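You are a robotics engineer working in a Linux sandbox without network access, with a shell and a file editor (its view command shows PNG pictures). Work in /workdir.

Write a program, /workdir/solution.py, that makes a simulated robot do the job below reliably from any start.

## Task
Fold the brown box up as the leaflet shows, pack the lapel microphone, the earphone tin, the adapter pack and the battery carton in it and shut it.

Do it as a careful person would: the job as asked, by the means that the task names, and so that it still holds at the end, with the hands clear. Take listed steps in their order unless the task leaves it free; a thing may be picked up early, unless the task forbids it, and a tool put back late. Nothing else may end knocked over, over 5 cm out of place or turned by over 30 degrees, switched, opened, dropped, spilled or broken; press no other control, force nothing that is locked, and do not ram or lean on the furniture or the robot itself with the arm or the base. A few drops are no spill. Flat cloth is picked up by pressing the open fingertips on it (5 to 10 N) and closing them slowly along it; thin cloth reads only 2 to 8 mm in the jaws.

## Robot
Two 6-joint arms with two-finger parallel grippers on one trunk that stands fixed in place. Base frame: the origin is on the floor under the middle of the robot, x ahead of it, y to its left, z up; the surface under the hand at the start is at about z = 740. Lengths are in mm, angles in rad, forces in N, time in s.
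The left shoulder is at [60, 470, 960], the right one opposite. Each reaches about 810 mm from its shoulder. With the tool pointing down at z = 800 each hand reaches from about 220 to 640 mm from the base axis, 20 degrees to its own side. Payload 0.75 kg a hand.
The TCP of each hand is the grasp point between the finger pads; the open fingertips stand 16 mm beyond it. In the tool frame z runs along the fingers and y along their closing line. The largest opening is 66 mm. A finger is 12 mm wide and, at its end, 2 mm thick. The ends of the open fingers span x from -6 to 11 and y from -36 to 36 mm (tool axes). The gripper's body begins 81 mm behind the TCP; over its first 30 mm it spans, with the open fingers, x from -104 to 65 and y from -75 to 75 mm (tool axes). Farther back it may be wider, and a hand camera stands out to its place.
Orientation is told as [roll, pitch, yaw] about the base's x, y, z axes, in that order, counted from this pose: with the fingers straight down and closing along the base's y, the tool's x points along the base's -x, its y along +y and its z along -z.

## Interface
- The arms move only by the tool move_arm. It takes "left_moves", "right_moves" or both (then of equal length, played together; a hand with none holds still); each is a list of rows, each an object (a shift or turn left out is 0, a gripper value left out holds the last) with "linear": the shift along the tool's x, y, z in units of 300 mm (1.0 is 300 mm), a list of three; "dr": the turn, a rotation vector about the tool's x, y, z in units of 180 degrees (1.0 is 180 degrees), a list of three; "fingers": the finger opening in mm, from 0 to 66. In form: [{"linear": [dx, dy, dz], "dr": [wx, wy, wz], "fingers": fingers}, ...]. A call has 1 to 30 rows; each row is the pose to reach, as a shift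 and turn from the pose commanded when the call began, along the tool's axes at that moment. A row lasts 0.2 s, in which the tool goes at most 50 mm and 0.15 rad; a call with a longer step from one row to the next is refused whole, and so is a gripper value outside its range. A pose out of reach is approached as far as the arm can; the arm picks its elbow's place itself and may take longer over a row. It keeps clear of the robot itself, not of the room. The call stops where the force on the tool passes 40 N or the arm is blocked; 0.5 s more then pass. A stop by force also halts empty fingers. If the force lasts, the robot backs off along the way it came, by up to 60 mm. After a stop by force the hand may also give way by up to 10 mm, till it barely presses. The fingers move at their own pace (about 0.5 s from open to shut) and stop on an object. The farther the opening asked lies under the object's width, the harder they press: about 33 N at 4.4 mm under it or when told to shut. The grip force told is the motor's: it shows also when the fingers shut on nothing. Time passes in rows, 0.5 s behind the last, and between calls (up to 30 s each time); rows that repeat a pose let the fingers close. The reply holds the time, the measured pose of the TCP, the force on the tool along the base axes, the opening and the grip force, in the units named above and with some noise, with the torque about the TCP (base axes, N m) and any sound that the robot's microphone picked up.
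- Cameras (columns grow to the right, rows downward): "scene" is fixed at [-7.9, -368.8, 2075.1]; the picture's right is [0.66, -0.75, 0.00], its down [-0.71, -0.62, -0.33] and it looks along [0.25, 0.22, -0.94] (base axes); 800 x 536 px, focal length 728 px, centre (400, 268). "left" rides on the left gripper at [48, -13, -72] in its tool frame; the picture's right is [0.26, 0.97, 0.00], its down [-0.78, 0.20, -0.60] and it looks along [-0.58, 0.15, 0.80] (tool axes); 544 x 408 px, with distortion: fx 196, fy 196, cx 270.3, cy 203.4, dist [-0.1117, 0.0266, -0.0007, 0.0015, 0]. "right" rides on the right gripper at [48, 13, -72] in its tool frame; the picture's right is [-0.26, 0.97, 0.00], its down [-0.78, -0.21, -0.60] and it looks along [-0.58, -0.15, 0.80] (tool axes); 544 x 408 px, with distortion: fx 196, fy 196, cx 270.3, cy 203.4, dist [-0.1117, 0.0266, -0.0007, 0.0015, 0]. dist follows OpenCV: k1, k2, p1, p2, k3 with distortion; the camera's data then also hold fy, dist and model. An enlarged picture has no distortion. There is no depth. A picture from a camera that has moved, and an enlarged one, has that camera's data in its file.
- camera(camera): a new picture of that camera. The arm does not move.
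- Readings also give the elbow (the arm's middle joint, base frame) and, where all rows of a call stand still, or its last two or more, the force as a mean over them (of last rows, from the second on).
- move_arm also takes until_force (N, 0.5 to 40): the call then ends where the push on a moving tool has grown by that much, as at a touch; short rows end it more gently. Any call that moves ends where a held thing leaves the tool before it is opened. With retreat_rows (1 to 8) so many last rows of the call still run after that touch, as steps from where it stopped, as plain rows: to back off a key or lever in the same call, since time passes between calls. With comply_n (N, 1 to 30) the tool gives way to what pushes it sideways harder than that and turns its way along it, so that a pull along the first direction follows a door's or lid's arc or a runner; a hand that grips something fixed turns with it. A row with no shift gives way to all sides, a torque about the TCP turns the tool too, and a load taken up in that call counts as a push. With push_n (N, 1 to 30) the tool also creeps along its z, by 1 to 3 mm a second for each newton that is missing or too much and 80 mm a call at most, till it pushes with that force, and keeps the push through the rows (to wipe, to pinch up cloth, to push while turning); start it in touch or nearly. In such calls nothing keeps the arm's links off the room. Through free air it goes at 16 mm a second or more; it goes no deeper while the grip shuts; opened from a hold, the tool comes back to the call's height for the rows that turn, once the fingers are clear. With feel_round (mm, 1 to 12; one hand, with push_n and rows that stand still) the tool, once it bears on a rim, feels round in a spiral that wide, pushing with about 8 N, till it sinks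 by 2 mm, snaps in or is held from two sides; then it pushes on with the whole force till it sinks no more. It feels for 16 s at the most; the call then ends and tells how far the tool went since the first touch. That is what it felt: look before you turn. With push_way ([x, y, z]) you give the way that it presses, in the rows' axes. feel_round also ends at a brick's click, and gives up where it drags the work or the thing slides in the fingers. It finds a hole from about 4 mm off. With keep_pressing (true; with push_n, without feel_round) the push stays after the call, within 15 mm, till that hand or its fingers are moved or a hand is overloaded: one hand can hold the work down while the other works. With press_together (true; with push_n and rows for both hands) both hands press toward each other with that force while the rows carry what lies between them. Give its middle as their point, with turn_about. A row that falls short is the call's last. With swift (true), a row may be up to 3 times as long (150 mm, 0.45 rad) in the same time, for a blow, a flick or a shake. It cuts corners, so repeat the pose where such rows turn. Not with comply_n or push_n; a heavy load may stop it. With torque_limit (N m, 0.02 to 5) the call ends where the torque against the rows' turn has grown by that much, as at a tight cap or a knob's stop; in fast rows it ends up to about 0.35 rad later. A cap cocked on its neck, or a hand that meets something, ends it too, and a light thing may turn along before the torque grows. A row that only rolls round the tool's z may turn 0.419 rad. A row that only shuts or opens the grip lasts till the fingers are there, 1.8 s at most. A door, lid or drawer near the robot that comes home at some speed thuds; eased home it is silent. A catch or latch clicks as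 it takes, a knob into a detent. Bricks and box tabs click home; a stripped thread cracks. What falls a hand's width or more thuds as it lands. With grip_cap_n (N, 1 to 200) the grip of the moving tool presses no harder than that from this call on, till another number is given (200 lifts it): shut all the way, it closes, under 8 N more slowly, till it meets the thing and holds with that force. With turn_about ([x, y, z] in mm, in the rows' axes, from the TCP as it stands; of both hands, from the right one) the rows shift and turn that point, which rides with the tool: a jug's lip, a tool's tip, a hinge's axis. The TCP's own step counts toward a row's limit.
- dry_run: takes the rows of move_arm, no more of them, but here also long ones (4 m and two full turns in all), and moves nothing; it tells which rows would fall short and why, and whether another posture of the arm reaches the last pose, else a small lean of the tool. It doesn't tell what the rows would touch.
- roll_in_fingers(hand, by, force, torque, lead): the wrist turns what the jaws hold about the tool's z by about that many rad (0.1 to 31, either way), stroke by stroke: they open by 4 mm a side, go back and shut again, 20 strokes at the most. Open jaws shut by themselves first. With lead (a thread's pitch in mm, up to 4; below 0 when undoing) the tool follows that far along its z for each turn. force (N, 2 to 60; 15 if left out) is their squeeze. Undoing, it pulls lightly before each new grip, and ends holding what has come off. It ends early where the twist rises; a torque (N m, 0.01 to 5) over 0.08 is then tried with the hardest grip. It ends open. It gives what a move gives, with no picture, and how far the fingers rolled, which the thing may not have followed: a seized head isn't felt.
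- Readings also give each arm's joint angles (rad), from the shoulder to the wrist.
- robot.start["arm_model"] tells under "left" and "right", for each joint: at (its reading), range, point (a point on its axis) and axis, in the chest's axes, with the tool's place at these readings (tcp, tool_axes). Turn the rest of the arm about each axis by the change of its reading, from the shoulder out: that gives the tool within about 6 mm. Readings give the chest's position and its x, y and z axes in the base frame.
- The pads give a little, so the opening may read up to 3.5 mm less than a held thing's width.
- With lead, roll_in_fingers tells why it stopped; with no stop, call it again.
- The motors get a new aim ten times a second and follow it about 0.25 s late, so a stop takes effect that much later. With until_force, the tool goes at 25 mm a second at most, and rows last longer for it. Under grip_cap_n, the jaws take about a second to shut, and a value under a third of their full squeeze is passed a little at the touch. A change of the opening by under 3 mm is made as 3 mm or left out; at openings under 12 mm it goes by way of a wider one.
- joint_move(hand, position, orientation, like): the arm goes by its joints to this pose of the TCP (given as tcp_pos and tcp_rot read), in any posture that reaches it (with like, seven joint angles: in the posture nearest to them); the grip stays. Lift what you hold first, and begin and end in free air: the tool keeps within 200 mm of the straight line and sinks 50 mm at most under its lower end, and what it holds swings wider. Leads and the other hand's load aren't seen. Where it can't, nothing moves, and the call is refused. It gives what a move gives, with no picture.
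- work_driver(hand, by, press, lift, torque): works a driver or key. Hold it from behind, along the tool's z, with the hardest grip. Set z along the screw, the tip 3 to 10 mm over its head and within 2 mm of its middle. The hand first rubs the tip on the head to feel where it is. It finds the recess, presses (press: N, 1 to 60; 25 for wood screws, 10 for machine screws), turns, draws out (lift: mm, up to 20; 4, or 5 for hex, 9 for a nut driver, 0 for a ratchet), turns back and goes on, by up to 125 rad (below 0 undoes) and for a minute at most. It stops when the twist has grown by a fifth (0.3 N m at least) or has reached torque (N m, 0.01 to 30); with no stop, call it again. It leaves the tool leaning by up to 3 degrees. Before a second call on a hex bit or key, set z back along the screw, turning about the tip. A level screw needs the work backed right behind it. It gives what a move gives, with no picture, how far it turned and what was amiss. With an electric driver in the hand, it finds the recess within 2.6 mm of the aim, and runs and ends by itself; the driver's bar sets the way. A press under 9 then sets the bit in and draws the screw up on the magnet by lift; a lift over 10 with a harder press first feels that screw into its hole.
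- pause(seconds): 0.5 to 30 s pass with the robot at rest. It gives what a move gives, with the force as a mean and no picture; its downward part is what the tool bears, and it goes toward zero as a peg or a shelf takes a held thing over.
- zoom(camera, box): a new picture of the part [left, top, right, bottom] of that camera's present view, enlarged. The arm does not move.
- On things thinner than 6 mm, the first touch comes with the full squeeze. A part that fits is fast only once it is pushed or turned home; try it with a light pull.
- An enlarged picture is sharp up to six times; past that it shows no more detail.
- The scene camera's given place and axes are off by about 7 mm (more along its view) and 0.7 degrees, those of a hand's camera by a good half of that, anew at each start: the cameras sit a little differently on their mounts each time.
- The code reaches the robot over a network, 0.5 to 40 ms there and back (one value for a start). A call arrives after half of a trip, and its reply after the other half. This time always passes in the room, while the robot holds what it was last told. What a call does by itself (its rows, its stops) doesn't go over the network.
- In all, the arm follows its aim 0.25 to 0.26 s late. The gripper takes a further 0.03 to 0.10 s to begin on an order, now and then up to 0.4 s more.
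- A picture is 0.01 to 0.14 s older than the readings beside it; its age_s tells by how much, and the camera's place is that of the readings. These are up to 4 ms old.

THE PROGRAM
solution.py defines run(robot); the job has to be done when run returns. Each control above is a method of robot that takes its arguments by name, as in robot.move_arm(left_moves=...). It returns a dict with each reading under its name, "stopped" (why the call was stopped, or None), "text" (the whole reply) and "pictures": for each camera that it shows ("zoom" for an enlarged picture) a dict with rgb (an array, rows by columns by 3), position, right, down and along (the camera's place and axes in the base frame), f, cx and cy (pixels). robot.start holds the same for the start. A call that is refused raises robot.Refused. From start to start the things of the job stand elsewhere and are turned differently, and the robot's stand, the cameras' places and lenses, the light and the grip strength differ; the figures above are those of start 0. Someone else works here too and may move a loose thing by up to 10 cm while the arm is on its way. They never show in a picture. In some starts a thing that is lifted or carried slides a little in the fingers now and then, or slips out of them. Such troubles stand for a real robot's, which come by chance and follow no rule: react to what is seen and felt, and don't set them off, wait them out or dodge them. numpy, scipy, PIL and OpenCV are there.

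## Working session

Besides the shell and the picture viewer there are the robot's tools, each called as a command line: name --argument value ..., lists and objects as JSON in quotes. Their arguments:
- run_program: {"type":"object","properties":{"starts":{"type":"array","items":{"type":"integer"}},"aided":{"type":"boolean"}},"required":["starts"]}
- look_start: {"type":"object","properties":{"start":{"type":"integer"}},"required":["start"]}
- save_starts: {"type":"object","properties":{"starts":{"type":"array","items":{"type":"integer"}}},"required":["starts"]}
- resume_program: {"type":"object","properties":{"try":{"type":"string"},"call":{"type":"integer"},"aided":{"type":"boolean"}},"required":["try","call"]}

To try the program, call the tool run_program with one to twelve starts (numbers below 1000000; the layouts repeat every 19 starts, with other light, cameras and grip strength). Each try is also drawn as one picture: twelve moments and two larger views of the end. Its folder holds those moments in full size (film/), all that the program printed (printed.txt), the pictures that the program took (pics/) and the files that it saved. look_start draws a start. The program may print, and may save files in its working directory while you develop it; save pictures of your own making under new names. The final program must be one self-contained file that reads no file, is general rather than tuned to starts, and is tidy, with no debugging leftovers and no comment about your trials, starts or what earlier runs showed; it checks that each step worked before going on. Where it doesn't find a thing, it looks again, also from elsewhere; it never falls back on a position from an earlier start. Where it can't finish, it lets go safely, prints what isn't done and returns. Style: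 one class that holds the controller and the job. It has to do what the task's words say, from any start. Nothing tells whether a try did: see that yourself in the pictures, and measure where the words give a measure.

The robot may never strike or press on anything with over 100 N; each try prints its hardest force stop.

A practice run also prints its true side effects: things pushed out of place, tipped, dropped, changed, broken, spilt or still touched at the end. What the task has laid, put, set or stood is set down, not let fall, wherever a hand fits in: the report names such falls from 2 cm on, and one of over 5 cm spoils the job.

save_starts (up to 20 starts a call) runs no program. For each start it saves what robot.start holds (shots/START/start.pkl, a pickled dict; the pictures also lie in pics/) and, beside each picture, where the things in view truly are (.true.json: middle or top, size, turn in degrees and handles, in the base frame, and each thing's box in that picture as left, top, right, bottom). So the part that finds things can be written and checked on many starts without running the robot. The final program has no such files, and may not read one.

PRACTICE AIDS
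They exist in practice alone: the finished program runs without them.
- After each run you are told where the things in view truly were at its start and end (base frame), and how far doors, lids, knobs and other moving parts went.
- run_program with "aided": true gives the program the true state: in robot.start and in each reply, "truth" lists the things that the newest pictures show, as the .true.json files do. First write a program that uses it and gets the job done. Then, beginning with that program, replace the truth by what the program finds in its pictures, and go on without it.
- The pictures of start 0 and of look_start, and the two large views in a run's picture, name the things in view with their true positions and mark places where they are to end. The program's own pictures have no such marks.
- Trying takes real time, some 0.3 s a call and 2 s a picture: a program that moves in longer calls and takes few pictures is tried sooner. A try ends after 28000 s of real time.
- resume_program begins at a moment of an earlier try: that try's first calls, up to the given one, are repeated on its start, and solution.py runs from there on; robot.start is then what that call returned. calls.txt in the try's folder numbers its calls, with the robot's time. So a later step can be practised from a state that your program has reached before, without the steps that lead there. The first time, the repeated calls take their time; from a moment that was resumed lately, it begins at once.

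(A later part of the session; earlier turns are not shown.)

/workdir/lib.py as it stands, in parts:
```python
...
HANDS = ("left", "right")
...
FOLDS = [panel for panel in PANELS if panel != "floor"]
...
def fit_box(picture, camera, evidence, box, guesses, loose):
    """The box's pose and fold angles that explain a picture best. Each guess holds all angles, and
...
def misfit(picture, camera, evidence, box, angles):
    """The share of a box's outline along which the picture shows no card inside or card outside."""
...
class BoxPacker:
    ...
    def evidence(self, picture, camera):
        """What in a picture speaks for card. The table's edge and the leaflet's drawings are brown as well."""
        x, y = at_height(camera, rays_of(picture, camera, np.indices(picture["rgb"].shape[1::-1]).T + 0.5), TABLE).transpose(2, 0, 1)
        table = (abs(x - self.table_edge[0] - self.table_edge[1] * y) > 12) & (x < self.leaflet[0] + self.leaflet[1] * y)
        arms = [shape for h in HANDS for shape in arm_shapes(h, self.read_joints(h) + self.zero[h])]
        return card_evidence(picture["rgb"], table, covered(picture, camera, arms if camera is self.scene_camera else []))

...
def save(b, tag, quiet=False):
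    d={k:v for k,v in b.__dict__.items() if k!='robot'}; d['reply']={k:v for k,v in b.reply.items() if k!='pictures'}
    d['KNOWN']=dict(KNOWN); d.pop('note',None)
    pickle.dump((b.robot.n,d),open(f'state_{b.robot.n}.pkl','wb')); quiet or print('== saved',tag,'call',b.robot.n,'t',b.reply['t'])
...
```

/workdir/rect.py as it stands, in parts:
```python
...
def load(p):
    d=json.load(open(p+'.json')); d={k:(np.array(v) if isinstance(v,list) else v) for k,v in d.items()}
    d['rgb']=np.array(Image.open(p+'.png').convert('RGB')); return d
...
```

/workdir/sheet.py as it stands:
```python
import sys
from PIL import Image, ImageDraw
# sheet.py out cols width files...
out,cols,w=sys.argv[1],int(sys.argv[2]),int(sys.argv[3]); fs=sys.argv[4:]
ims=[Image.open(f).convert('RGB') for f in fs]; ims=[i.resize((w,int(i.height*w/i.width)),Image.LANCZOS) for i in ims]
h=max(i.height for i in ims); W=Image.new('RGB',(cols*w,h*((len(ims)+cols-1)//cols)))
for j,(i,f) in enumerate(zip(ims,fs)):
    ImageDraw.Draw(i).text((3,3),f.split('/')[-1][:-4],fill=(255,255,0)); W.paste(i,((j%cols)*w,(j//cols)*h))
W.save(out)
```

run_program --starts '[114,115,116,117,118,119,120,121,122,123]' --aided true

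```text
start 114: the program ran to its end; ended at 1711 s after 968 calls; force stops 1, the hardest at 44 N; side effects: none; picture: runs/064_start114/film.png
truly, at the start (base frame, mm): brown box middle [398.0, -14.0, 741.0], turned 16.0 degrees; lapel microphone middle [486.0, -363.0, 754.0], turned -101.0 degrees; brown box inside top [397.0, -12.0, 743.0], turned 16.0 degrees; earphone tin middle [408.0, -343.0, 754.0], turned -104.0 degrees; adapter pack middle [335.0, -324.0, 754.0], turned -107.0 degrees; battery carton middle [270.0, -308.0, 753.0], turned -100.0 degrees; brown box left side middle [281.0, -47.0, 741.0], turned to 0.0 degrees (shut 90.0, open 0.0); brown box left back ear middle [250.0, 65.0, 741.0], turned to 0.0 degrees (shut 90.0, open 0.0); brown box left front ear middle [313.0, -160.0, 741.0], turned to -0.0 degrees (shut 90.0, open 0.0); brown box back wall middle [366.0, 98.0, 741.0], turned to -0.0 degrees (shut 90.0, open 0.0); brown box front wall middle [429.0, -126.0, 741.0], turned to -0.0 degrees (shut 90.0, open 0.0); brown box wall top middle [437.0, -153.0, 741.0], turned to -0.0 degrees (shut 90.0, open 0.0); brown box inner wall middle [444.0, -179.0, 741.0], turned to 0.0 degrees (shut 90.0, open 0.0); brown box left lid wing middle [228.0, 178.0, 741.0], turned to 0.0 degrees (shut 90.0, open 0.0); brown box right side middle [514.0, 19.0, 741.0], turned to 0.0 degrees (shut 90.0, open 0.0); brown box lid middle [336.0, 205.0, 741.0], turned to 0.0 degrees (shut 90.0, open 0.0)
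truly, at the end (base frame, mm): brown box middle [421.0, -61.0, 741.0], turned -2.0 degrees; lapel microphone middle [455.0, -87.0, 753.0], turned -93.0 degrees; brown box inside top [421.0, -59.0, 743.0], turned -2.0 degrees; goods tray middle [381.0, -336.0, 745.0], turned -104.0 degrees; brown box wall top middle [418.0, -149.0, 791.0], turned to 82.3 degrees (shut 90.0, open 0.0); brown box left front ear middle [351.0, -147.0, 766.0], turned to 89.6 degrees (shut 90.0, open 0.0)
truly, parts that move: brown box left side turns from 90 (shut) to 0 (open) degrees: 0 at the start, 0 to 155.1 on the way, 89.8 at the end; brown box left back ear turns from 90 (shut) to 0 (open) degrees: 0 at the start, -59.9 to 147.2 on the way, 89.4 at the end; brown box left front ear turns from 90 (shut) to 0 (open) degrees: -0 at the start, -59.9 to 146.6 on the way, 89.6 at the end; brown box back wall turns from 90 (shut) to 0 (open) degrees: -0 at the start, -0.4 to 90.5 on the way, 87.6 at the end; brown box front wall turns from 90 (shut) to 0 (open) degrees: -0 at the start, -0.3 to 90.6 on the way, 89.5 at the end; brown box wall top turns from 90 (shut) to 0 (open) degrees: -0 at the start, -0.3 to 97.5 on the way, 82.3 at the end; brown box inner wall turns from 90 (shut) to 0 (open) degrees: 0 at the start, -0.2 to 108.8 on the way, 96.8 at the end; brown box left lid wing turns from 90 (shut) to 0 (open) degrees: 0 at the start, 0 to 155.6 on the way, 89 at the end

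start 115: the program ran to its end; ended at 1406 s after 806 calls; force stops 0; side effects: none; picture: runs/064_start115/film.png
truly, at the start (base frame, mm): brown box middle [440.0, 44.0, 741.0], turned -10.0 degrees; lapel microphone middle [540.0, -281.0, 754.0], turned -82.0 degrees; brown box inside top [440.0, 45.0, 743.0], turned -10.0 degrees; earphone tin middle [459.0, -288.0, 754.0], turned -85.0 degrees; adapter pack middle [384.0, -295.0, 754.0], turned -88.0 degrees; battery carton middle [318.0, -302.0, 753.0], turned -81.0 degrees; goods tray middle [432.0, -291.0, 745.0], turned -85.0 degrees; brown box left side middle [321.0, 64.0, 741.0], turned to 0.0 degrees (shut 90.0, open 0.0); brown box left front ear middle [301.0, -52.0, 741.0], turned to -0.0 degrees (shut 90.0, open 0.0); brown box front wall middle [420.0, -71.0, 741.0], turned to -0.0 degrees (shut 90.0, open 0.0); brown box wall top middle [416.0, -99.0, 741.0], turned to -0.0 degrees (shut 90.0, open 0.0); brown box inner wall middle [411.0, -126.0, 741.0], turned to 0.0 degrees (shut 90.0, open 0.0); brown box left back ear middle [340.0, 178.0, 741.0], turned to 0.0 degrees (shut 90.0, open 0.0); brown box back wall middle [460.0, 158.0, 741.0], turned to -0.0 degrees (shut 90.0, open 0.0); brown box right side middle [559.0, 23.0, 741.0], turned to 0.0 degrees (shut 90.0, open 0.0); brown box right front ear middle [539.0, -93.0, 741.0], turned to -0.0 degrees (shut 90.0, open 0.0)
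truly, at the end (base frame, mm): brown box middle [429.0, -60.0, 741.0], turned 0.0 degrees; brown box inside top [429.0, -58.0, 743.0], turned 0.0 degrees; goods tray middle [432.0, -291.0, 745.0], turned -85.0 degrees
truly, parts that move: brown box left side turns from 90 (shut) to 0 (open) degrees: 0 at the start, 0 to 158.2 on the way, 89.8 at the end; brown box left front ear turns from 90 (shut) to 0 (open) degrees: -0 at the start, -69.4 to 144.1 on the way, 89.6 at the end; brown box front wall turns from 90 (shut) to 0 (open) degrees: -0 at the start, -0.2 to 91.1 on the way, 89.5 at the end; brown box wall top turns from 90 (shut) to 0 (open) degrees: -0 at the start, -0 to 98.1 on the way, 81.1 at the end; brown box inner wall turns from 90 (shut) to 0 (open) degrees: 0 at the start, -0.4 to 109.3 on the way, 97.9 at the end; brown box left back ear turns from 90 (shut) to 0 (open) degrees: 0 at the start, -69.4 to 147.7 on the way, 89.4 at the end; brown box back wall turns from 90 (shut) to 0 (open) degrees: -0 at the start, -0.5 to 90.5 on the way, 87.5 at the end; brown box right side turns from 90 (shut) to 0 (open) degrees: 0 at the start, 0 to 146.7 on the way, 89.4 at the end

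start 116: the program ran to its end; ended at 1522 s after 863 calls; force stops 0; side effects: none; picture: runs/064_start116/film.png
truly, at the start (base frame, mm): brown box middle [436.0, 49.0, 741.0], turned 1.0 degrees; lapel microphone middle [528.0, -280.0, 754.0], turned -84.0 degrees; brown box inside top [436.0, 51.0, 743.0], turned 1.0 degrees; earphone tin middle [447.0, -283.0, 754.0], turned -87.0 degrees; adapter pack middle [372.0, -287.0, 754.0], turned -90.0 degrees; battery carton middle [305.0, -290.0, 753.0], turned -83.0 degrees; goods tray middle [420.0, -285.0, 745.0], turned -87.0 degrees; brown box left side middle [314.0, 47.0, 741.0], turned to 0.0 degrees (shut 90.0, open 0.0); brown box left front ear middle [317.0, -71.0, 741.0], turned to -0.0 degrees (shut 90.0, open 0.0); brown box inner wall middle [439.0, -122.0, 741.0], turned to 0.0 degrees (shut 90.0, open 0.0); brown box wall top middle [439.0, -95.0, 741.0], turned to -0.0 degrees (shut 90.0, open 0.0); brown box left back ear middle [312.0, 163.0, 741.0], turned to 0.0 degrees (shut 90.0, open 0.0); brown box front wall middle [438.0, -67.0, 741.0], turned to -0.0 degrees (shut 90.0, open 0.0); brown box back wall middle [433.0, 166.0, 741.0], turned to -0.0 degrees (shut 90.0, open 0.0); brown box right front ear middle [559.0, -66.0, 741.0], turned to -0.0 degrees (shut 90.0, open 0.0); brown box right side middle [557.0, 52.0, 741.0], turned to 0.0 degrees (shut 90.0, open 0.0)
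truly, at the end (base frame, mm): brown box middle [425.0, -56.0, 741.0], turned -4.0 degrees; brown box inside top [425.0, -54.0, 743.0], turned -4.0 degrees; goods tray middle [420.0, -285.0, 745.0], turned -87.0 degrees; brown box wall top middle [420.0, -144.0, 791.0], turned to 82.9 degrees (shut 90.0, open 0.0)
truly, parts that move: brown box left side turns from 90 (shut) to 0 (open) degrees: 0 at the start, 0 to 158.5 on the way, 89.9 at the end; brown box left front ear turns from 90 (shut) to 0 (open) degrees: -0 at the start, -70.9 to 144.7 on the way, 89.6 at the end; brown box inner wall turns from 90 (shut) to 0 (open) degrees: 0 at the start, -0.1 to 98.4 on the way, 96.2 at the end; brown box wall top turns from 90 (shut) to 0 (open) degrees: -0 at the start, -0 to 98 on the way, 82.9 at the end; brown box left back ear turns from 90 (shut) to 0 (open) degrees: 0 at the start, -70.8 to 148.5 on the way, 89.4 at the end; brown box front wall turns from 90 (shut) to 0 (open) degrees: -0 at the start, -0.2 to 90.6 on the way, 89.5 at the end; brown box back wall turns from 90 (shut) to 0 (open) degrees: -0 at the start, -0.6 to 90.5 on the way, 87.5 at the end; brown box right front ear turns from 90 (shut) to 0 (open) degrees: -0 at the start, -67.1 to 145.2 on the way, 89.6 at the end

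start 117: the program ran to its end; ended at 566 s after 315 calls; force stops 0; side effects: none; picture: runs/064_start117/film.png
truly, at the start (base frame, mm): brown box middle [486.0, 36.0, 741.0], turned -11.0 degrees; lapel microphone middle [630.0, -289.0, 754.0], turned -85.0 degrees; brown box inside top [487.0, 38.0, 743.0], turned -11.0 degrees; earphone tin middle [549.0, -292.0, 754.0], turned -88.0 degrees; adapter pack middle [474.0, -295.0, 754.0], turned -91.0 degrees; battery carton middle [407.0, -298.0, 753.0], turned -84.0 degrees; brown box left side middle [368.0, 59.0, 741.0], turned to 0.0 degrees (shut 90.0, open 0.0); brown box left front ear middle [345.0, -56.0, 741.0], turned to -0.0 degrees (shut 90.0, open 0.0); brown box left back ear middle [390.0, 173.0, 741.0], turned to 0.0 degrees (shut 90.0, open 0.0); brown box front wall middle [464.0, -78.0, 741.0], turned to -0.0 degrees (shut 90.0, open 0.0); brown box back wall middle [509.0, 150.0, 741.0], turned to -0.0 degrees (shut 90.0, open 0.0); brown box wall top middle [459.0, -106.0, 741.0], turned to -0.0 degrees (shut 90.0, open 0.0); brown box inner wall middle [454.0, -133.0, 741.0], turned to 0.0 degrees (shut 90.0, open 0.0); goods tray middle [522.0, -293.0, 745.0], turned -88.0 degrees; brown box left lid wing middle [421.0, 283.0, 741.0], turned to 0.0 degrees (shut 90.0, open 0.0); brown box right side middle [605.0, 13.0, 741.0], turned to 0.0 degrees (shut 90.0, open 0.0)
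truly, at the end (base frame, mm): brown box middle [425.0, 90.0, 741.0], turned 3.0 degrees; lapel microphone middle [630.0, -289.0, 754.0], turned -85.0 degrees; brown box inside top [424.0, 92.0, 743.0], turned 3.0 degrees; earphone tin middle [549.0, -292.0, 754.0], turned -88.0 degrees; adapter pack middle [474.0, -295.0, 754.0], turned -91.0 degrees; battery carton middle [407.0, -298.0, 753.0], turned -84.0 degrees; brown box lid flap middle [409.0, 423.0, 742.0], turned to 0.1 degrees (shut 90.0, open 0.0); brown box left lid wing middle [303.0, 315.0, 742.0], turned to 0.2 degrees (shut 90.0, open 0.0); brown box lid middle [414.0, 317.0, 742.0], turned to -0.1 degrees (shut 90.0, open 0.0); brown box right lid wing middle [525.0, 325.0, 742.0], turned to 0.1 degrees (shut 90.0, open 0.0); brown box left back ear middle [311.0, 198.0, 765.0], turned to -22.5 degrees (shut 90.0, open 0.0); goods tray middle [522.0, -293.0, 745.0], turned -88.0 degrees; brown box back wall middle [419.0, 206.0, 742.0], turned to 0.0 degrees (shut 90.0, open 0.0)
truly, parts that move: brown box left side turns from 90 (shut) to 0 (open) degrees: 0 at the start, 0 to 150.7 on the way, 85.9 at the end; brown box left front ear turns from 90 (shut) to 0 (open) degrees: -0 at the start, -44.8 to 144.4 on the way, 86.2 at the end; brown box left back ear turns from 90 (shut) to 0 (open) degrees: 0 at the start, -44.7 to 0.2 on the way, -22.5 at the end; brown box front wall turns from 90 (shut) to 0 (open) degrees: -0 at the start, -0.1 to 0.1 on the way, 0 at the end; brown box back wall turns from 90 (shut) to 0 (open) degrees: -0 at the start, -0 to 0.2 on the way, 0 at the end; brown box wall top turns from 90 (shut) to 0 (open) degrees: -0 at the start, -0 to 0.4 on the way, 0.3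 at the end; brown box inner wall turns from 90 (shut) to 0 (open) degrees: 0 at the start, 0 to 0 on the way, -0 at the end; brown box left lid wing turns from 90 (shut) to 0 (open) degrees: 0 at the start, 0 to 0.3 on the way, 0.2 at the end

start 118: the program ran to its end; ended at 1466 s after 838 calls; force stops 0; side effects: none; picture: runs/064_start118/film.png
truly, at the start (base frame, mm): brown box middle [445.0, 37.0, 741.0], turned -2.0 degrees; lapel microphone middle [551.0, -291.0, 754.0], turned -91.0 degrees; brown box inside top [445.0, 38.0, 743.0], turned -2.0 degrees; earphone tin middle [470.0, -286.0, 754.0], turned -94.0 degrees; adapter pack middle [396.0, -281.0, 754.0], turned -97.0 degrees; battery carton middle [329.0, -276.0, 753.0], turned -90.0 degrees; goods tray middle [444.0, -284.0, 745.0], turned -94.0 degrees; brown box left side middle [324.0, 40.0, 741.0], turned to 0.0 degrees (shut 90.0, open 0.0); brown box left front ear middle [321.0, -77.0, 741.0], turned to -0.0 degrees (shut 90.0, open 0.0); brown box front wall middle [442.0, -80.0, 741.0], turned to -0.0 degrees (shut 90.0, open 0.0); brown box left back ear middle [328.0, 156.0, 741.0], turned to 0.0 degrees (shut 90.0, open 0.0); brown box wall top middle [441.0, -107.0, 741.0], turned to -0.0 degrees (shut 90.0, open 0.0); brown box back wall middle [449.0, 153.0, 741.0], turned to -0.0 degrees (shut 90.0, open 0.0); brown box inner wall middle [440.0, -135.0, 741.0], turned to 0.0 degrees (shut 90.0, open 0.0); brown box right side middle [566.0, 33.0, 741.0], turned to 0.0 degrees (shut 90.0, open 0.0); brown box right front ear middle [563.0, -84.0, 741.0], turned to -0.0 degrees (shut 90.0, open 0.0)
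truly, at the end (base frame, mm): brown box middle [430.0, -50.0, 741.0], turned -2.0 degrees; brown box inside top [430.0, -49.0, 743.0], turned -2.0 degrees; goods tray middle [444.0, -284.0, 745.0], turned -94.0 degrees
truly, parts that move: brown box left side turns from 90 (shut) to 0 (open) degrees: 0 at the start, 0 to 157 on the way, 89.8 at the end; brown box left front ear turns from 90 (shut) to 0 (open) degrees: -0 at the start, -65.6 to 144.4 on the way, 89.6 at the end; brown box front wall turns from 90 (shut) to 0 (open) degrees: -0 at the start, -0.2 to 90.6 on the way, 89.5 at the end; brown box left back ear turns from 90 (shut) to 0 (open) degrees: 0 at the start, -65.6 to 147.7 on the way, 89.4 at the end; brown box wall top turns from 90 (shut) to 0 (open) degrees: -0 at the start, -0 to 97.8 on the way, 82 at the end; brown box back wall turns from 90 (shut) to 0 (open) degrees: -0 at the start, -0.1 to 90.5 on the way, 87.6 at the end; brown box inner wall turns from 90 (shut) to 0 (open) degrees: 0 at the start, -0.5 to 103.9 on the way, 97.1 at the end; brown box right side turns from 90 (shut) to 0 (open) degrees: 0 at the start, 0 to 155.5 on the way, 89.8 at the end

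start 119: the program ran to its end; ended at 1517 s after 862 calls; force stops 0; side effects: none; picture: runs/064_start119/film.png
truly, at the start (base frame, mm): brown box middle [454.0, 42.0, 741.0], turned 6.0 degrees; lapel microphone middle [523.0, -265.0, 754.0], turned -86.0 degrees; brown box inside top [453.0, 43.0, 743.0], turned 6.0 degrees; earphone tin middle [442.0, -267.0, 754.0], turned -89.0 degrees; adapter pack middle [367.0, -269.0, 754.0], turned -92.0 degrees; battery carton middle [300.0, -270.0, 753.0], turned -85.0 degrees; brown box left side middle [333.0, 29.0, 741.0], turned to 0.0 degrees (shut 90.0, open 0.0); brown box left front ear middle [346.0, -88.0, 741.0], turned to -0.0 degrees (shut 90.0, open 0.0); brown box left back ear middle [321.0, 144.0, 741.0], turned to 0.0 degrees (shut 90.0, open 0.0); brown box front wall middle [466.0, -74.0, 741.0], turned to -0.0 degrees (shut 90.0, open 0.0); brown box wall top middle [469.0, -102.0, 741.0], turned to -0.0 degrees (shut 90.0, open 0.0); brown box back wall middle [441.0, 157.0, 741.0], turned to -0.0 degrees (shut 90.0, open 0.0); brown box inner wall middle [472.0, -129.0, 741.0], turned to 0.0 degrees (shut 90.0, open 0.0); goods tray middle [415.0, -268.0, 745.0], turned -89.0 degrees; brown box right side middle [574.0, 55.0, 741.0], turned to 0.0 degrees (shut 90.0, open 0.0); brown box left lid wing middle [318.0, 259.0, 741.0], turned to 0.0 degrees (shut 90.0, open 0.0)
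truly, at the end (base frame, mm): brown box middle [429.0, -57.0, 741.0], turned 3.0 degrees; brown box inside top [429.0, -55.0, 743.0], turned 3.0 degrees; goods tray middle [415.0, -268.0, 745.0], turned -89.0 degrees
truly, parts that move: brown box left side turns from 90 (shut) to 0 (open) degrees: 0 at the start, 0 to 157 on the way, 89.8 at the end; brown box left front ear turns from 90 (shut) to 0 (open) degrees: -0 at the start, -66.3 to 145.5 on the way, 89.6 at the end; brown box left back ear turns from 90 (shut) to 0 (open) degrees: 0 at the start, -66.2 to 147.5 on the way, 89.4 at the end; brown box front wall turns from 90 (shut) to 0 (open) degrees: -0 at the start, -0.3 to 90.6 on the way, 89.5 at the end; brown box wall top turns from 90 (shut) to 0 (open) degrees: -0 at the start, -0 to 98.1 on the way, 82 at the end; brown box back wall turns from 90 (shut) to 0 (open) degrees: -0 at the start, -0.1 to 90.5 on the way, 87.6 at the end; brown box inner wall turns from 90 (shut) to 0 (open) degrees: 0 at the start, -0.4 to 99.5 on the way, 97.1 at the end; brown box right side turns from 90 (shut) to 0 (open) degrees: 0 at the start, 0 to 158.8 on the way, 89.9 at the end

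start 120: the program ran to its end; ended at 1552 s after 876 calls; force stops 0; side effects: none; picture: runs/064_start120/film.png
truly, at the start (base frame, mm): brown box middle [469.0, -11.0, 741.0], turned -10.0 degrees; lapel microphone middle [556.0, -283.0, 754.0], turned -93.0 degrees; brown box inside top [469.0, -9.0, 743.0], turned -10.0 degrees; earphone tin middle [476.0, -273.0, 754.0], turned -96.0 degrees; adapter pack middle [401.0, -265.0, 754.0], turned -99.0 degrees; battery carton middle [335.0, -257.0, 753.0], turned -92.0 degrees; goods tray middle [449.0, -270.0, 745.0], turned -96.0 degrees; brown box left side middle [349.0, 11.0, 741.0], turned to 0.0 degrees (shut 90.0, open 0.0); brown box left back ear middle [370.0, 124.0, 741.0], turned to 0.0 degrees (shut 90.0, open 0.0); brown box inner wall middle [438.0, -180.0, 741.0], turned to 0.0 degrees (shut 90.0, open 0.0); brown box left front ear middle [329.0, -105.0, 741.0], turned to -0.0 degrees (shut 90.0, open 0.0); brown box wall top middle [443.0, -153.0, 741.0], turned to -0.0 degrees (shut 90.0, open 0.0); brown box front wall middle [448.0, -125.0, 741.0], turned to -0.0 degrees (shut 90.0, open 0.0); brown box back wall middle [489.0, 104.0, 741.0], turned to -0.0 degrees (shut 90.0, open 0.0); brown box right front ear middle [567.0, -148.0, 741.0], turned to -0.0 degrees (shut 90.0, open 0.0); brown box left lid wing middle [400.0, 236.0, 741.0], turned to 0.0 degrees (shut 90.0, open 0.0)
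truly, at the end (base frame, mm): brown box middle [441.0, -48.0, 741.0], turned 3.0 degrees; lapel microphone middle [475.0, -74.0, 753.0], turned -86.0 degrees; brown box inside top [441.0, -47.0, 743.0], turned 3.0 degrees; goods tray middle [449.0, -270.0, 745.0], turned -96.0 degrees
truly, parts that move: brown box left side turns from 90 (shut) to 0 (open) degrees: 0 at the start, 0 to 157.1 on the way, 89.8 at the end; brown box left back ear turns from 90 (shut) to 0 (open) degrees: 0 at the start, -66.2 to 146.7 on the way, 89.4 at the end; brown box inner wall turns from 90 (shut) to 0 (open) degrees: 0 at the start, -0.3 to 109.5 on the way, 97.4 at the end; brown box left front ear turns from 90 (shut) to 0 (open) degrees: -0 at the start, -66.3 to 143.4 on the way, 89.6 at the end; brown box wall top turns from 90 (shut) to 0 (open) degrees: -0 at the start, -0 to 97.7 on the way, 81.9 at the end; brown box front wall turns from 90 (shut) to 0 (open) degrees: -0 at the start, -0.2 to 90.6 on the way, 89.5 at the end; brown box back wall turns from 90 (shut) to 0 (open) degrees: -0 at the start, -0.6 to 90.5 on the way, 87.6 at the end; brown box right front ear turns from 90 (shut) to 0 (open) degrees: -0 at the start, -56 to 146.1 on the way, 89.6 at the end

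start 121: the program ran to its end; ended at 1703 s after 996 calls; force stops 0; side effects: none; picture: runs/064_start121/film.png
truly, at the start (base frame, mm): brown box middle [424.0, 43.0, 741.0], turned 14.0 degrees; lapel microphone middle [542.0, -299.0, 754.0], turned -96.0 degrees; brown box inside top [423.0, 45.0, 743.0], turned 14.0 degrees; earphone tin middle [462.0, -286.0, 754.0], turned -99.0 degrees; adapter pack middle [388.0, -274.0, 754.0], turned -102.0 degrees; battery carton middle [322.0, -263.0, 753.0], turned -95.0 degrees; brown box left side middle [306.0, 15.0, 741.0], turned to 0.0 degrees (shut 90.0, open 0.0); brown box left front ear middle [334.0, -99.0, 741.0], turned to -0.0 degrees (shut 90.0, open 0.0); brown box front wall middle [451.0, -70.0, 741.0], turned to -0.0 degrees (shut 90.0, open 0.0); brown box left back ear middle [279.0, 127.0, 741.0], turned to 0.0 degrees (shut 90.0, open 0.0); brown box wall top middle [458.0, -97.0, 741.0], turned to -0.0 degrees (shut 90.0, open 0.0); brown box back wall middle [396.0, 156.0, 741.0], turned to -0.0 degrees (shut 90.0, open 0.0); brown box inner wall middle [464.0, -123.0, 741.0], turned to 0.0 degrees (shut 90.0, open 0.0); goods tray middle [435.0, -282.0, 745.0], turned -99.0 degrees; brown box right side middle [541.0, 72.0, 741.0], turned to 0.0 degrees (shut 90.0, open 0.0); brown box right front ear middle [569.0, -42.0, 741.0], turned to -0.0 degrees (shut 90.0, open 0.0)
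truly, at the end (base frame, mm): brown box middle [435.0, -51.0, 741.0], turned 2.0 degrees; brown box inside top [435.0, -49.0, 743.0], turned 2.0 degrees; goods tray middle [435.0, -282.0, 745.0], turned -99.0 degrees
truly, parts that move: brown box left side turns from 90 (shut) to 0 (open) degrees: 0 at the start, 0 to 158.1 on the way, 89.9 at the end; brown box left front ear turns from 90 (shut) to 0 (open) degrees: -0 at the start, -69.6 to 143.6 on the way, 89.6 at the end; brown box front wall turns from 90 (shut) to 0 (open) degrees: -0 at the start, -0.2 to 90.6 on the way, 89.5 at the end; brown box left back ear turns from 90 (shut) to 0 (open) degrees: 0 at the start, -69.5 to 147.4 on the way, 89.4 at the end; brown box wall top turns from 90 (shut) to 0 (open) degrees: -0 at the start, -0 to 98.1 on the way, 81.6 at the end; brown box back wall turns from 90 (shut) to 0 (open) degrees: -0 at the start, -0.8 to 90.5 on the way, 87.5 at the end; brown box inner wall turns from 90 (shut) to 0 (open) degrees: 0 at the start, -0.3 to 109.2 on the way, 97.5 at the end; brown box right side turns from 90 (shut) to 0 (open) degrees: 0 at the start, 0 to 158.6 on the way, 89.9 at the end

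start 122: the program ran to its end; ended at 1420 s after 810 calls; force stops 0; side effects: none; picture: runs/064_start122/film.png
truly, at the start (base frame, mm): brown box middle [461.0, 8.0, 741.0], turned -3.0 degrees; lapel microphone middle [584.0, -334.0, 754.0], turned -99.0 degrees; brown box inside top [461.0, 10.0, 743.0], turned -3.0 degrees; earphone tin middle [504.0, -317.0, 754.0], turned -102.0 degrees; adapter pack middle [431.0, -301.0, 754.0], turned -105.0 degrees; battery carton middle [366.0, -287.0, 753.0], turned -98.0 degrees; brown box left side middle [340.0, 15.0, 741.0], turned to 0.0 degrees (shut 90.0, open 0.0); brown box left back ear middle [346.0, 130.0, 741.0], turned to 0.0 degrees (shut 90.0, open 0.0); brown box left front ear middle [334.0, -103.0, 741.0], turned to -0.0 degrees (shut 90.0, open 0.0); brown box front wall middle [455.0, -108.0, 741.0], turned to -0.0 degrees (shut 90.0, open 0.0); brown box back wall middle [467.0, 124.0, 741.0], turned to -0.0 degrees (shut 90.0, open 0.0); goods tray middle [478.0, -311.0, 745.0], turned -102.0 degrees; brown box wall top middle [453.0, -136.0, 741.0], turned to -0.0 degrees (shut 90.0, open 0.0); brown box inner wall middle [452.0, -163.0, 741.0], turned to 0.0 degrees (shut 90.0, open 0.0); brown box left lid wing middle [362.0, 244.0, 741.0], turned to 0.0 degrees (shut 90.0, open 0.0); brown box right side middle [582.0, 2.0, 741.0], turned to 0.0 degrees (shut 90.0, open 0.0)
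truly, at the end (base frame, mm): brown box middle [429.0, -52.0, 741.0], turned 3.0 degrees; brown box inside top [429.0, -51.0, 743.0], turned 3.0 degrees; goods tray middle [478.0, -311.0, 745.0], turned -102.0 degrees
truly, parts that move: brown box left side turns from 90 (shut) to 0 (open) degrees: 0 at the start, 0 to 156.7 on the way, 89.9 at the end; brown box left back ear turns from 90 (shut) to 0 (open) degrees: 0 at the start, -64.8 to 145.3 on the way, 89.4 at the end; brown box left front ear turns from 90 (shut) to 0 (open) degrees: -0 at the start, -64.9 to 146.1 on the way, 89.6 at the end; brown box front wall turns from 90 (shut) to 0 (open) degrees: -0 at the start, -0.2 to 90.7 on the way, 89.5 at the end; brown box back wall turns from 90 (shut) to 0 (open) degrees: -0 at the start, -0.4 to 90.5 on the way, 87.5 at the end; brown box wall top turns from 90 (shut) to 0 (open) degrees: -0 at the start, -0 to 98.2 on the way, 82.2 at the end; brown box inner wall turns from 90 (shut) to 0 (open) degrees: 0 at the start, 0 to 109.3 on the way, 96.9 at the end; brown box left lid wing turns from 90 (shut) to 0 (open) degrees: 0 at the start, 0 to 157.8 on the way, 88.3 at the end

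start 123: the program ran to its end; ended at 1637 s after 937 calls; force stops 1, the hardest at 40 N; side effects: none; picture: runs/064_start123/film.png
truly, at the start (base frame, mm): brown box middle [476.0, 38.0, 741.0], turned 6.0 degrees; lapel microphone middle [539.0, -254.0, 754.0], turned -83.0 degrees; brown box inside top [476.0, 40.0, 743.0], turned 6.0 degrees; earphone tin middle [458.0, -260.0, 754.0], turned -86.0 degrees; adapter pack middle [383.0, -266.0, 754.0], turned -89.0 degrees; battery carton middle [317.0, -271.0, 753.0], turned -82.0 degrees; brown box left side middle [355.0, 25.0, 741.0], turned to 0.0 degrees (shut 90.0, open 0.0); goods tray middle [431.0, -263.0, 745.0], turned -86.0 degrees; brown box left front ear middle [368.0, -92.0, 741.0], turned to -0.0 degrees (shut 90.0, open 0.0); brown box left back ear middle [343.0, 140.0, 741.0], turned to 0.0 degrees (shut 90.0, open 0.0); brown box front wall middle [488.0, -77.0, 741.0], turned to -0.0 degrees (shut 90.0, open 0.0); brown box wall top middle [491.0, -105.0, 741.0], turned to -0.0 degrees (shut 90.0, open 0.0); brown box back wall middle [463.0, 154.0, 741.0], turned to -0.0 degrees (shut 90.0, open 0.0); brown box inner wall middle [494.0, -132.0, 741.0], turned to 0.0 degrees (shut 90.0, open 0.0); brown box left lid wing middle [341.0, 255.0, 741.0], turned to 0.0 degrees (shut 90.0, open 0.0); brown box right side middle [596.0, 51.0, 741.0], turned to 0.0 degrees (shut 90.0, open 0.0)
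truly, at the end (base frame, mm): brown box middle [434.0, -52.0, 741.0], turned 2.0 degrees; lapel microphone middle [469.0, -76.0, 753.0], turned -88.0 degrees; brown box inside top [434.0, -50.0, 743.0], turned 2.0 degrees; goods tray middle [431.0, -262.0, 745.0], turned -86.0 degrees
truly, parts that move: brown box left side turns from 90 (shut) to 0 (open) degrees: 0 at the start, 0 to 158.6 on the way, 89.9 at the end; brown box left front ear turns from 90 (shut) to 0 (open) degrees: -0 at the start, -71.1 to 142.6 on the way, 89.6 at the end; brown box left back ear turns from 90 (shut) to 0 (open) degrees: 0 at the start, -71.1 to 146.5 on the way, 89.4 at the end; brown box front wall turns from 90 (shut) to 0 (open) degrees: -0 at the start, -0.3 to 90.6 on the way, 89.5 at the end; brown box wall top turns from 90 (shut) to 0 (open) degrees: -0 at the start, -0.3 to 98.3 on the way, 81.1 at the end; brown box back wall turns from 90 (shut) to 0 (open) degrees: -0 at the start, -0.1 to 90.5 on the way, 87.5 at the end; brown box inner wall turns from 90 (shut) to 0 (open) degrees: 0 at the start, -0.4 to 106.3 on the way, 98 at the end; brown box left lid wing turns from 90 (shut) to 0 (open) degrees: 0 at the start, 0 to 159.6 on the way, 88.9 at the end
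```

```bash
cd /workdir; ./outs.sh 10 b | sed 's/front wall: 90, wall top: 80, inner wall: 99, //' | grep -v "^  *find.*TRUE.*0)$" | cut -c1-170
```

```text
== runs/064_start114
    cal rms 0.7 f box [402.11 -11.81 740.  ] 16.12
  fold_side_near 170 -> 441 99 -0.1 {near side: 91, near front ear: -32, near back ear: -31} 
  fold_side_far 231 -> 441 106 2.4 {far side: 91, far front ear: -28, far back ear: -26} 
    [prise_front_14] STOP 403 stopped in row 1 (right hand): the force on the too
  prise_front_16 412 -> 435 99 1.9 {inner wall: 16} 
  prise_rim_far_wing_16 597 -> 432 -53 4.0 {far wing: 15} 
  fold_rim_near_wing 715 -> 425 -57 -1.9 {near wing: 92} 
      study battery carton 1.16 0.91 [[-1.0, 0.0, 0.0, -35.53], [-0.0, -1.0, 0.0, 44.43], [0.0, 0.0, 1.0, 12.5]]
  shut 912 -> 425 -57 -1.4 {back wall: 87, lid: 97, flap: 87} 
  steps 35 slides 6
== runs/064_start115
    cal rms 0.54  box [442.61  45.12 740.  ] -9.39
  prise_rim_far_wing_16 466 -> 431 -52 4.8 {far wing: 16} 
  shut 755 -> 433 -57 0.8 {back wall: 88, lid: 97, flap: 87} TRUE {near back ear: 89}
  steps 29 slides 4
== runs/064_start116
    cal rms 0.91  box [433.41  50.04 740.  ] 1.4
  fold_side_near 141 -> 441 83 1.9 {near side: 94, near front ear: -41, near back ear: -39} 
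  prise_rim_far_wing_16 487 -> 435 -49 3.7 {far wing: 15} 
  fold_rim_near_wing 606 -> 422 -54 -5.0 {near wing: 95} TRUE {flap: 12}
  shut 815 -> 423 -54 -3.2 {back wall: 87, lid: 97, flap: 87} 
  steps 31 slides 4
== runs/064_start117
    cal rms 0.67  box [487.56  38.6  740.  ] -10.56
  turn_ear_in_near_front 229 -> 425 93 3.3 {near front ear: -5} TRUE {near back ear: -23, near front ear: 86}
  turn_ear_in_near_front 255 -> 425 93 3.3  TRUE {near front ear: 86}
  turn_ear_in_near_front 281 -> 425 93 3.3  TRUE {near front ear: 86}
    GIVEUP folding the near front ear didnt work 307
  steps 11 slides 3
== runs/064_start118
    cal rms 0.56  box [449.34  29.38 740.  ] -2.18
  fold_rim_near_wing 569 -> 425 -53 -4.2 {near wing: 96} 
  shut 784 -> 433 -57 -2.8 {back wall: 88, lid: 96, flap: 87} 
  steps 30 slides 5
== runs/064_start119
    cal rms 0.9 f box [453.91  41.38 740.  ] 6.3
  prise_side_far_16 106 -> 430 85 8.9 {far side: 14} TRUE {far side: 21}
  prise_rim_far_wing_16 505 -> 431 -57 4.9 {far wing: 15} TRUE {far wing: 22}
      study battery carton 0.74 0.5 [[1.0, -0.01, 0.0, -33.65], [0.01, 1.0, 0.0, 44.55], [0.0, 0.0, 1.0, 12.5]]
      study battery carton 0.8 0.48 [[1.0, -0.01, 0.0, -33.84], [0.01, 1.0, 0.0, 45.02], [0.0, 0.0, 1.0, 12.5]]
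  shut 809 -> 429 -56 3.1 {back wall: 87, lid: 97, flap: 87} TRUE {far back ear: 89}
  steps 30 slides 4
== runs/064_start120
    cal rms 0.82  box [465.89 -10.62 740.  ] -10.48
  prise_side_far_16 124 -> 420 94 4.2 {far side: 27} TRUE {far side: 19}
  prise_rim_far_wing_16 513 -> 436 -49 4.7 {far wing: 17} 
  fold_rim_near_wing 635 -> 437 -47 3.1 {near wing: 95} TRUE {flap: 13}
  shut 823 -> 438 -46 3.0 {back wall: 88, lid: 97, flap: 87} 
  steps 31 slides 4
== runs/064_start121
    cal rms 0.7 f box [420.61  40.99 740.  ] 13.45
  prise_side_far_16 166 -> 426 93 8.1 {far side: 15} 
  prise_rim_far_wing_16 670 -> 433 -51 3.7 {far wing: 20} 
  shut 947 -> 431 -52 1.7 {back wall: 88, lid: 96, flap: 87} TRUE {far back ear: 89}
  steps 41 slides 15
== runs/064_start122
    cal rms 0.82  box [466.32   3.74 740.  ] -3.48
  prise_rim_far_wing_16 465 -> 433 -53 4.7 {far wing: 18} TRUE {near wing: 17}
  shut 761 -> 433 -56 2.2 {back wall: 87, lid: 97, flap: 87} TRUE {near back ear: 89}
  steps 29 slides 4
== runs/064_start123
    cal rms 0.55  box [476.74  34.33 740.  ] 5.51
  prise_side_far_16 106 -> 430 89 9.1 {far side: 29} TRUE {far side: 22}
    [prise_rim_far_wing_16] STOP 551 stopped in row 8 (right hand): the force on the too
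  prise_rim_far_wing_16 534 -> 431 -57 2.1  TRUE {far wing: 13}
      upset: stopped in row 5 (right hand): the held thing left the tool; the commanded pose is now the measured one
  fetch_battery_carton 814 -> 433 -54 1.2  
  shut 882 -> 433 -54 1.5 {back wall: 87, lid: 97, flap: 87} 
  steps 34 slides 6
```

```bash
cd /workdir && grep -E "SEE|STEP" runs/064_start117/out.txt | tail -12 | cut -c1-260; cat vt8.py | head -30; python3 sheet.py tmp/a.png 2 700 runs/064_start117/s_2[2-3]*near_front.png runs/064_start117/s_2[0-1]*.png
```

```text
STEP fold_side_near 137
SEE 171 fold_side_near [426.  90.] -0.2 {'near side': 91.1, 'near front ear': -23.7, 'near back ear': -20.4, 'far side': 19.2} |  TRUE {'far side': 12}
STEP fold_side_far 171
SEE 205 fold_side_far [422.  92.] 2.9 {'near side': 90.6, 'near front ear': -23.7, 'near back ear': -20.4, 'far side': 92.4, 'far front ear': -40.0, 'far back ear': -34.5} |  
STEP turn_ear_in_near_front 205
SEE 229 turn_ear_in_near_front [423.  93.] 3.1 {'near side': 84.6, 'near front ear': -1.9, 'near back ear': -19.0, 'far side': 92.0, 'far front ear': -40.4, 'far back ear': -34.9} |  TRUE {'near front ear': 85}
STEP turn_ear_in_near_front 229
SEE 255 turn_ear_in_near_front [425.  93.] 3.3 {'near side': 82.5, 'near front ear': -5.2, 'near back ear': -18.6, 'far side': 93.0, 'far front ear': -39.3, 'far back ear': -35.1} |  TRUE {'near back ear': -23, 'near front ear': 86}
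STEP turn_ear_in_near_front 255
SEE 281 turn_ear_in_near_front [425.  93.] 3.3 {'near side': 82.5, 'near front ear': -5.2, 'near back ear': -19.0, 'far side': 93.0, 'far front ear': -38.9, 'far back ear': -35.5} |  TRUE {'near front ear': 86}
STEP turn_ear_in_near_front 281
SEE 307 turn_ear_in_near_front [425.  93.] 3.3 {'near side': 82.5, 'near front ear': -5.2, 'near back ear': -19.0, 'far side': 93.0, 'far front ear': -38.9, 'far back ear': -35.9} |  TRUE {'near front ear': 86}
import lib
from vt7 import *
th0=GOODS['lapel microphone']; P=[]
for f in sorted(glob.glob('runs/*/[gh]_*.pkl')):
    d=pickle.load(open(f,'rb'))
    if 'hand' in d and d['name']!='lapel microphone': continue
    t=[t for t in d['truth'] if t['name']=='lapel microphone'][0]; G=d['C']@pose(rz(np.radians(t['yaw']+90)),t['centre'])
    pic,cam=(d['hand'],d['hand_camera']) if 'hand' in d else (d['pic'],d['camera'])
    P.append([(s,p) for s,p in patches(pic,cam,th0) if np.linalg.norm(s[:2,3]-G[:2,3])<20])
b0=lib.body
for r in (5,8,11):
  for zs in (1,0.7,0.4):
    lib.body=lambda th:b0(th)*[1,1,zs]
    print(r,zs,np.mean([min(fit_thing(th0._replace(corner=r),p,s,(0,1,5))[0] for s,p in c) for c in P[::2]]).round(2),end='; ')
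```

View /workdir/tmp/a.png

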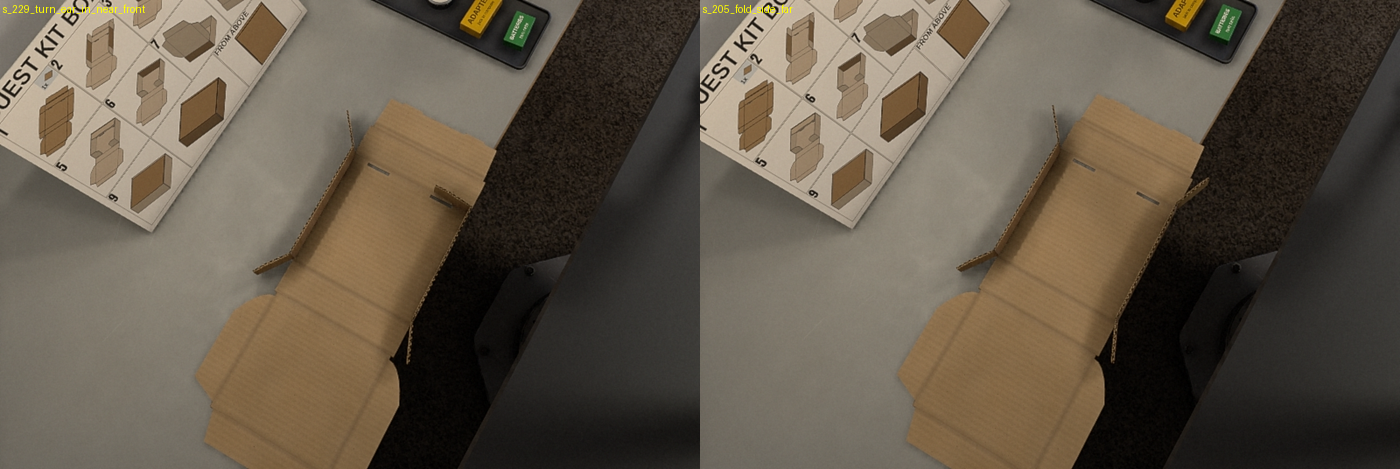

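```bash
cd /workdir && sed -n '/^def warmth/,/^def [a-v]/p' src/b_blank.py | head -12; sed -n '/^def free_strip/,$p' src/b_blank.py; cat > rv.py <<'Q'
import sys,glob,pickle,lib
from lib import *
def ev(d):
    b=BoxPacker.__new__(BoxPacker); b.table_edge,b.leaflet=d['lines']; b.zero={h:0 for h in HANDS}; b.read_joints=lambda h:d['joints'][h]; b.scene_camera=d['camera'] if 'dist' not in d['pic'] else None
    return b.evidence(d['pic'],d['camera'])
def refit(d):
    g=d['guesses']; loose=[f for f in FOLDS if f not in d['locked'] and any(abs(x[f])>1.5 for x in g)]
    e=ev(d); box,a=fit_box(d['pic'],d['camera'],e,d['before'],g,loose); return box,a,misfit(d['pic'],d['camera'],e,box,a)
if __name__=='__main__':
    ims=[]
    for f in sys.argv[1:]:
        d=pickle.load(open(f,'rb')); like,dark=ev(d); ims.append(np.hstack([np.uint8(127+127*like),np.uint8(255*dark)]))
    Image.fromarray(np.vstack(ims)).save('tmp/a.png')
Q
python3 rv.py runs/064_start117/w_229*
```

```text
def warmth(rgb):
    """Red against blue, whatever the brightness: about 0.3 on the card and 0 on the table."""
    a = rgb.astype(np.float32)
    return (a[..., 0] - a[..., 2]) / (a[..., 0] + a[..., 2] + 25)


def search_blank(picture, camera):
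def free_strip(picture, camera, box):
    """The table's edge in front of the flat blank and the foot of the leaflet's stand behind it, each as x at y = 0 and a slope."""
    cell = 2.0
    xs, ys = np.arange(120, 900, cell), np.arange(-420, 420, cell)
    light = np.log(from_above(picture, camera, shift([0, 0, TABLE]), xs, ys).mean(2) + 12)
    blank = np.zeros(light.shape, np.uint8)
    corners = carry(box, np.c_[OUTLINE, 0 * OUTLINE[:, 0]])
    cv2.fillPoly(blank, [np.round((corners[:, 1::-1] - [ys[0], xs[0]]) / cell).astype(np.int32)], 1)
    rise = gaussian_filter(light, (1, 3), order=(1, 0)) * (cv2.dilate(blank, np.ones((7, 7), np.uint8)) == 0)

    def lines(image, starts, span, slopes):
        y = np.arange(*span, 6.0)
        x = starts[:, None, None] + np.outer(slopes, y)
        return map_coordinates(image, [(x - xs[0]) / cell, (0 * x + y - ys[0]) / cell], order=1)

    starts, slopes = np.arange(160, box[0, 3] - 60, cell), np.linspace(-0.06, 0.06, 25)
    i, j = divmod(lines(rise, starts, (-410, 410), slopes).mean(2).argmax(), len(slopes))
    edge = starts[i], slopes[j]
    starts, slopes = np.arange(box[0, 3] + 130, 820, cell), np.linspace(-0.36, 0.36, 73)
    strength = np.percentile(lines(abs(rise), starts, (-120, 170), slopes), 35, axis=2)
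    first = np.argmax(strength.max(1) > 0.4 * strength.max())
    i, j = np.unravel_index(strength[first:first + 5].argmax(), (5, len(slopes)))
    return edge, (starts[first + i], slopes[j])
```

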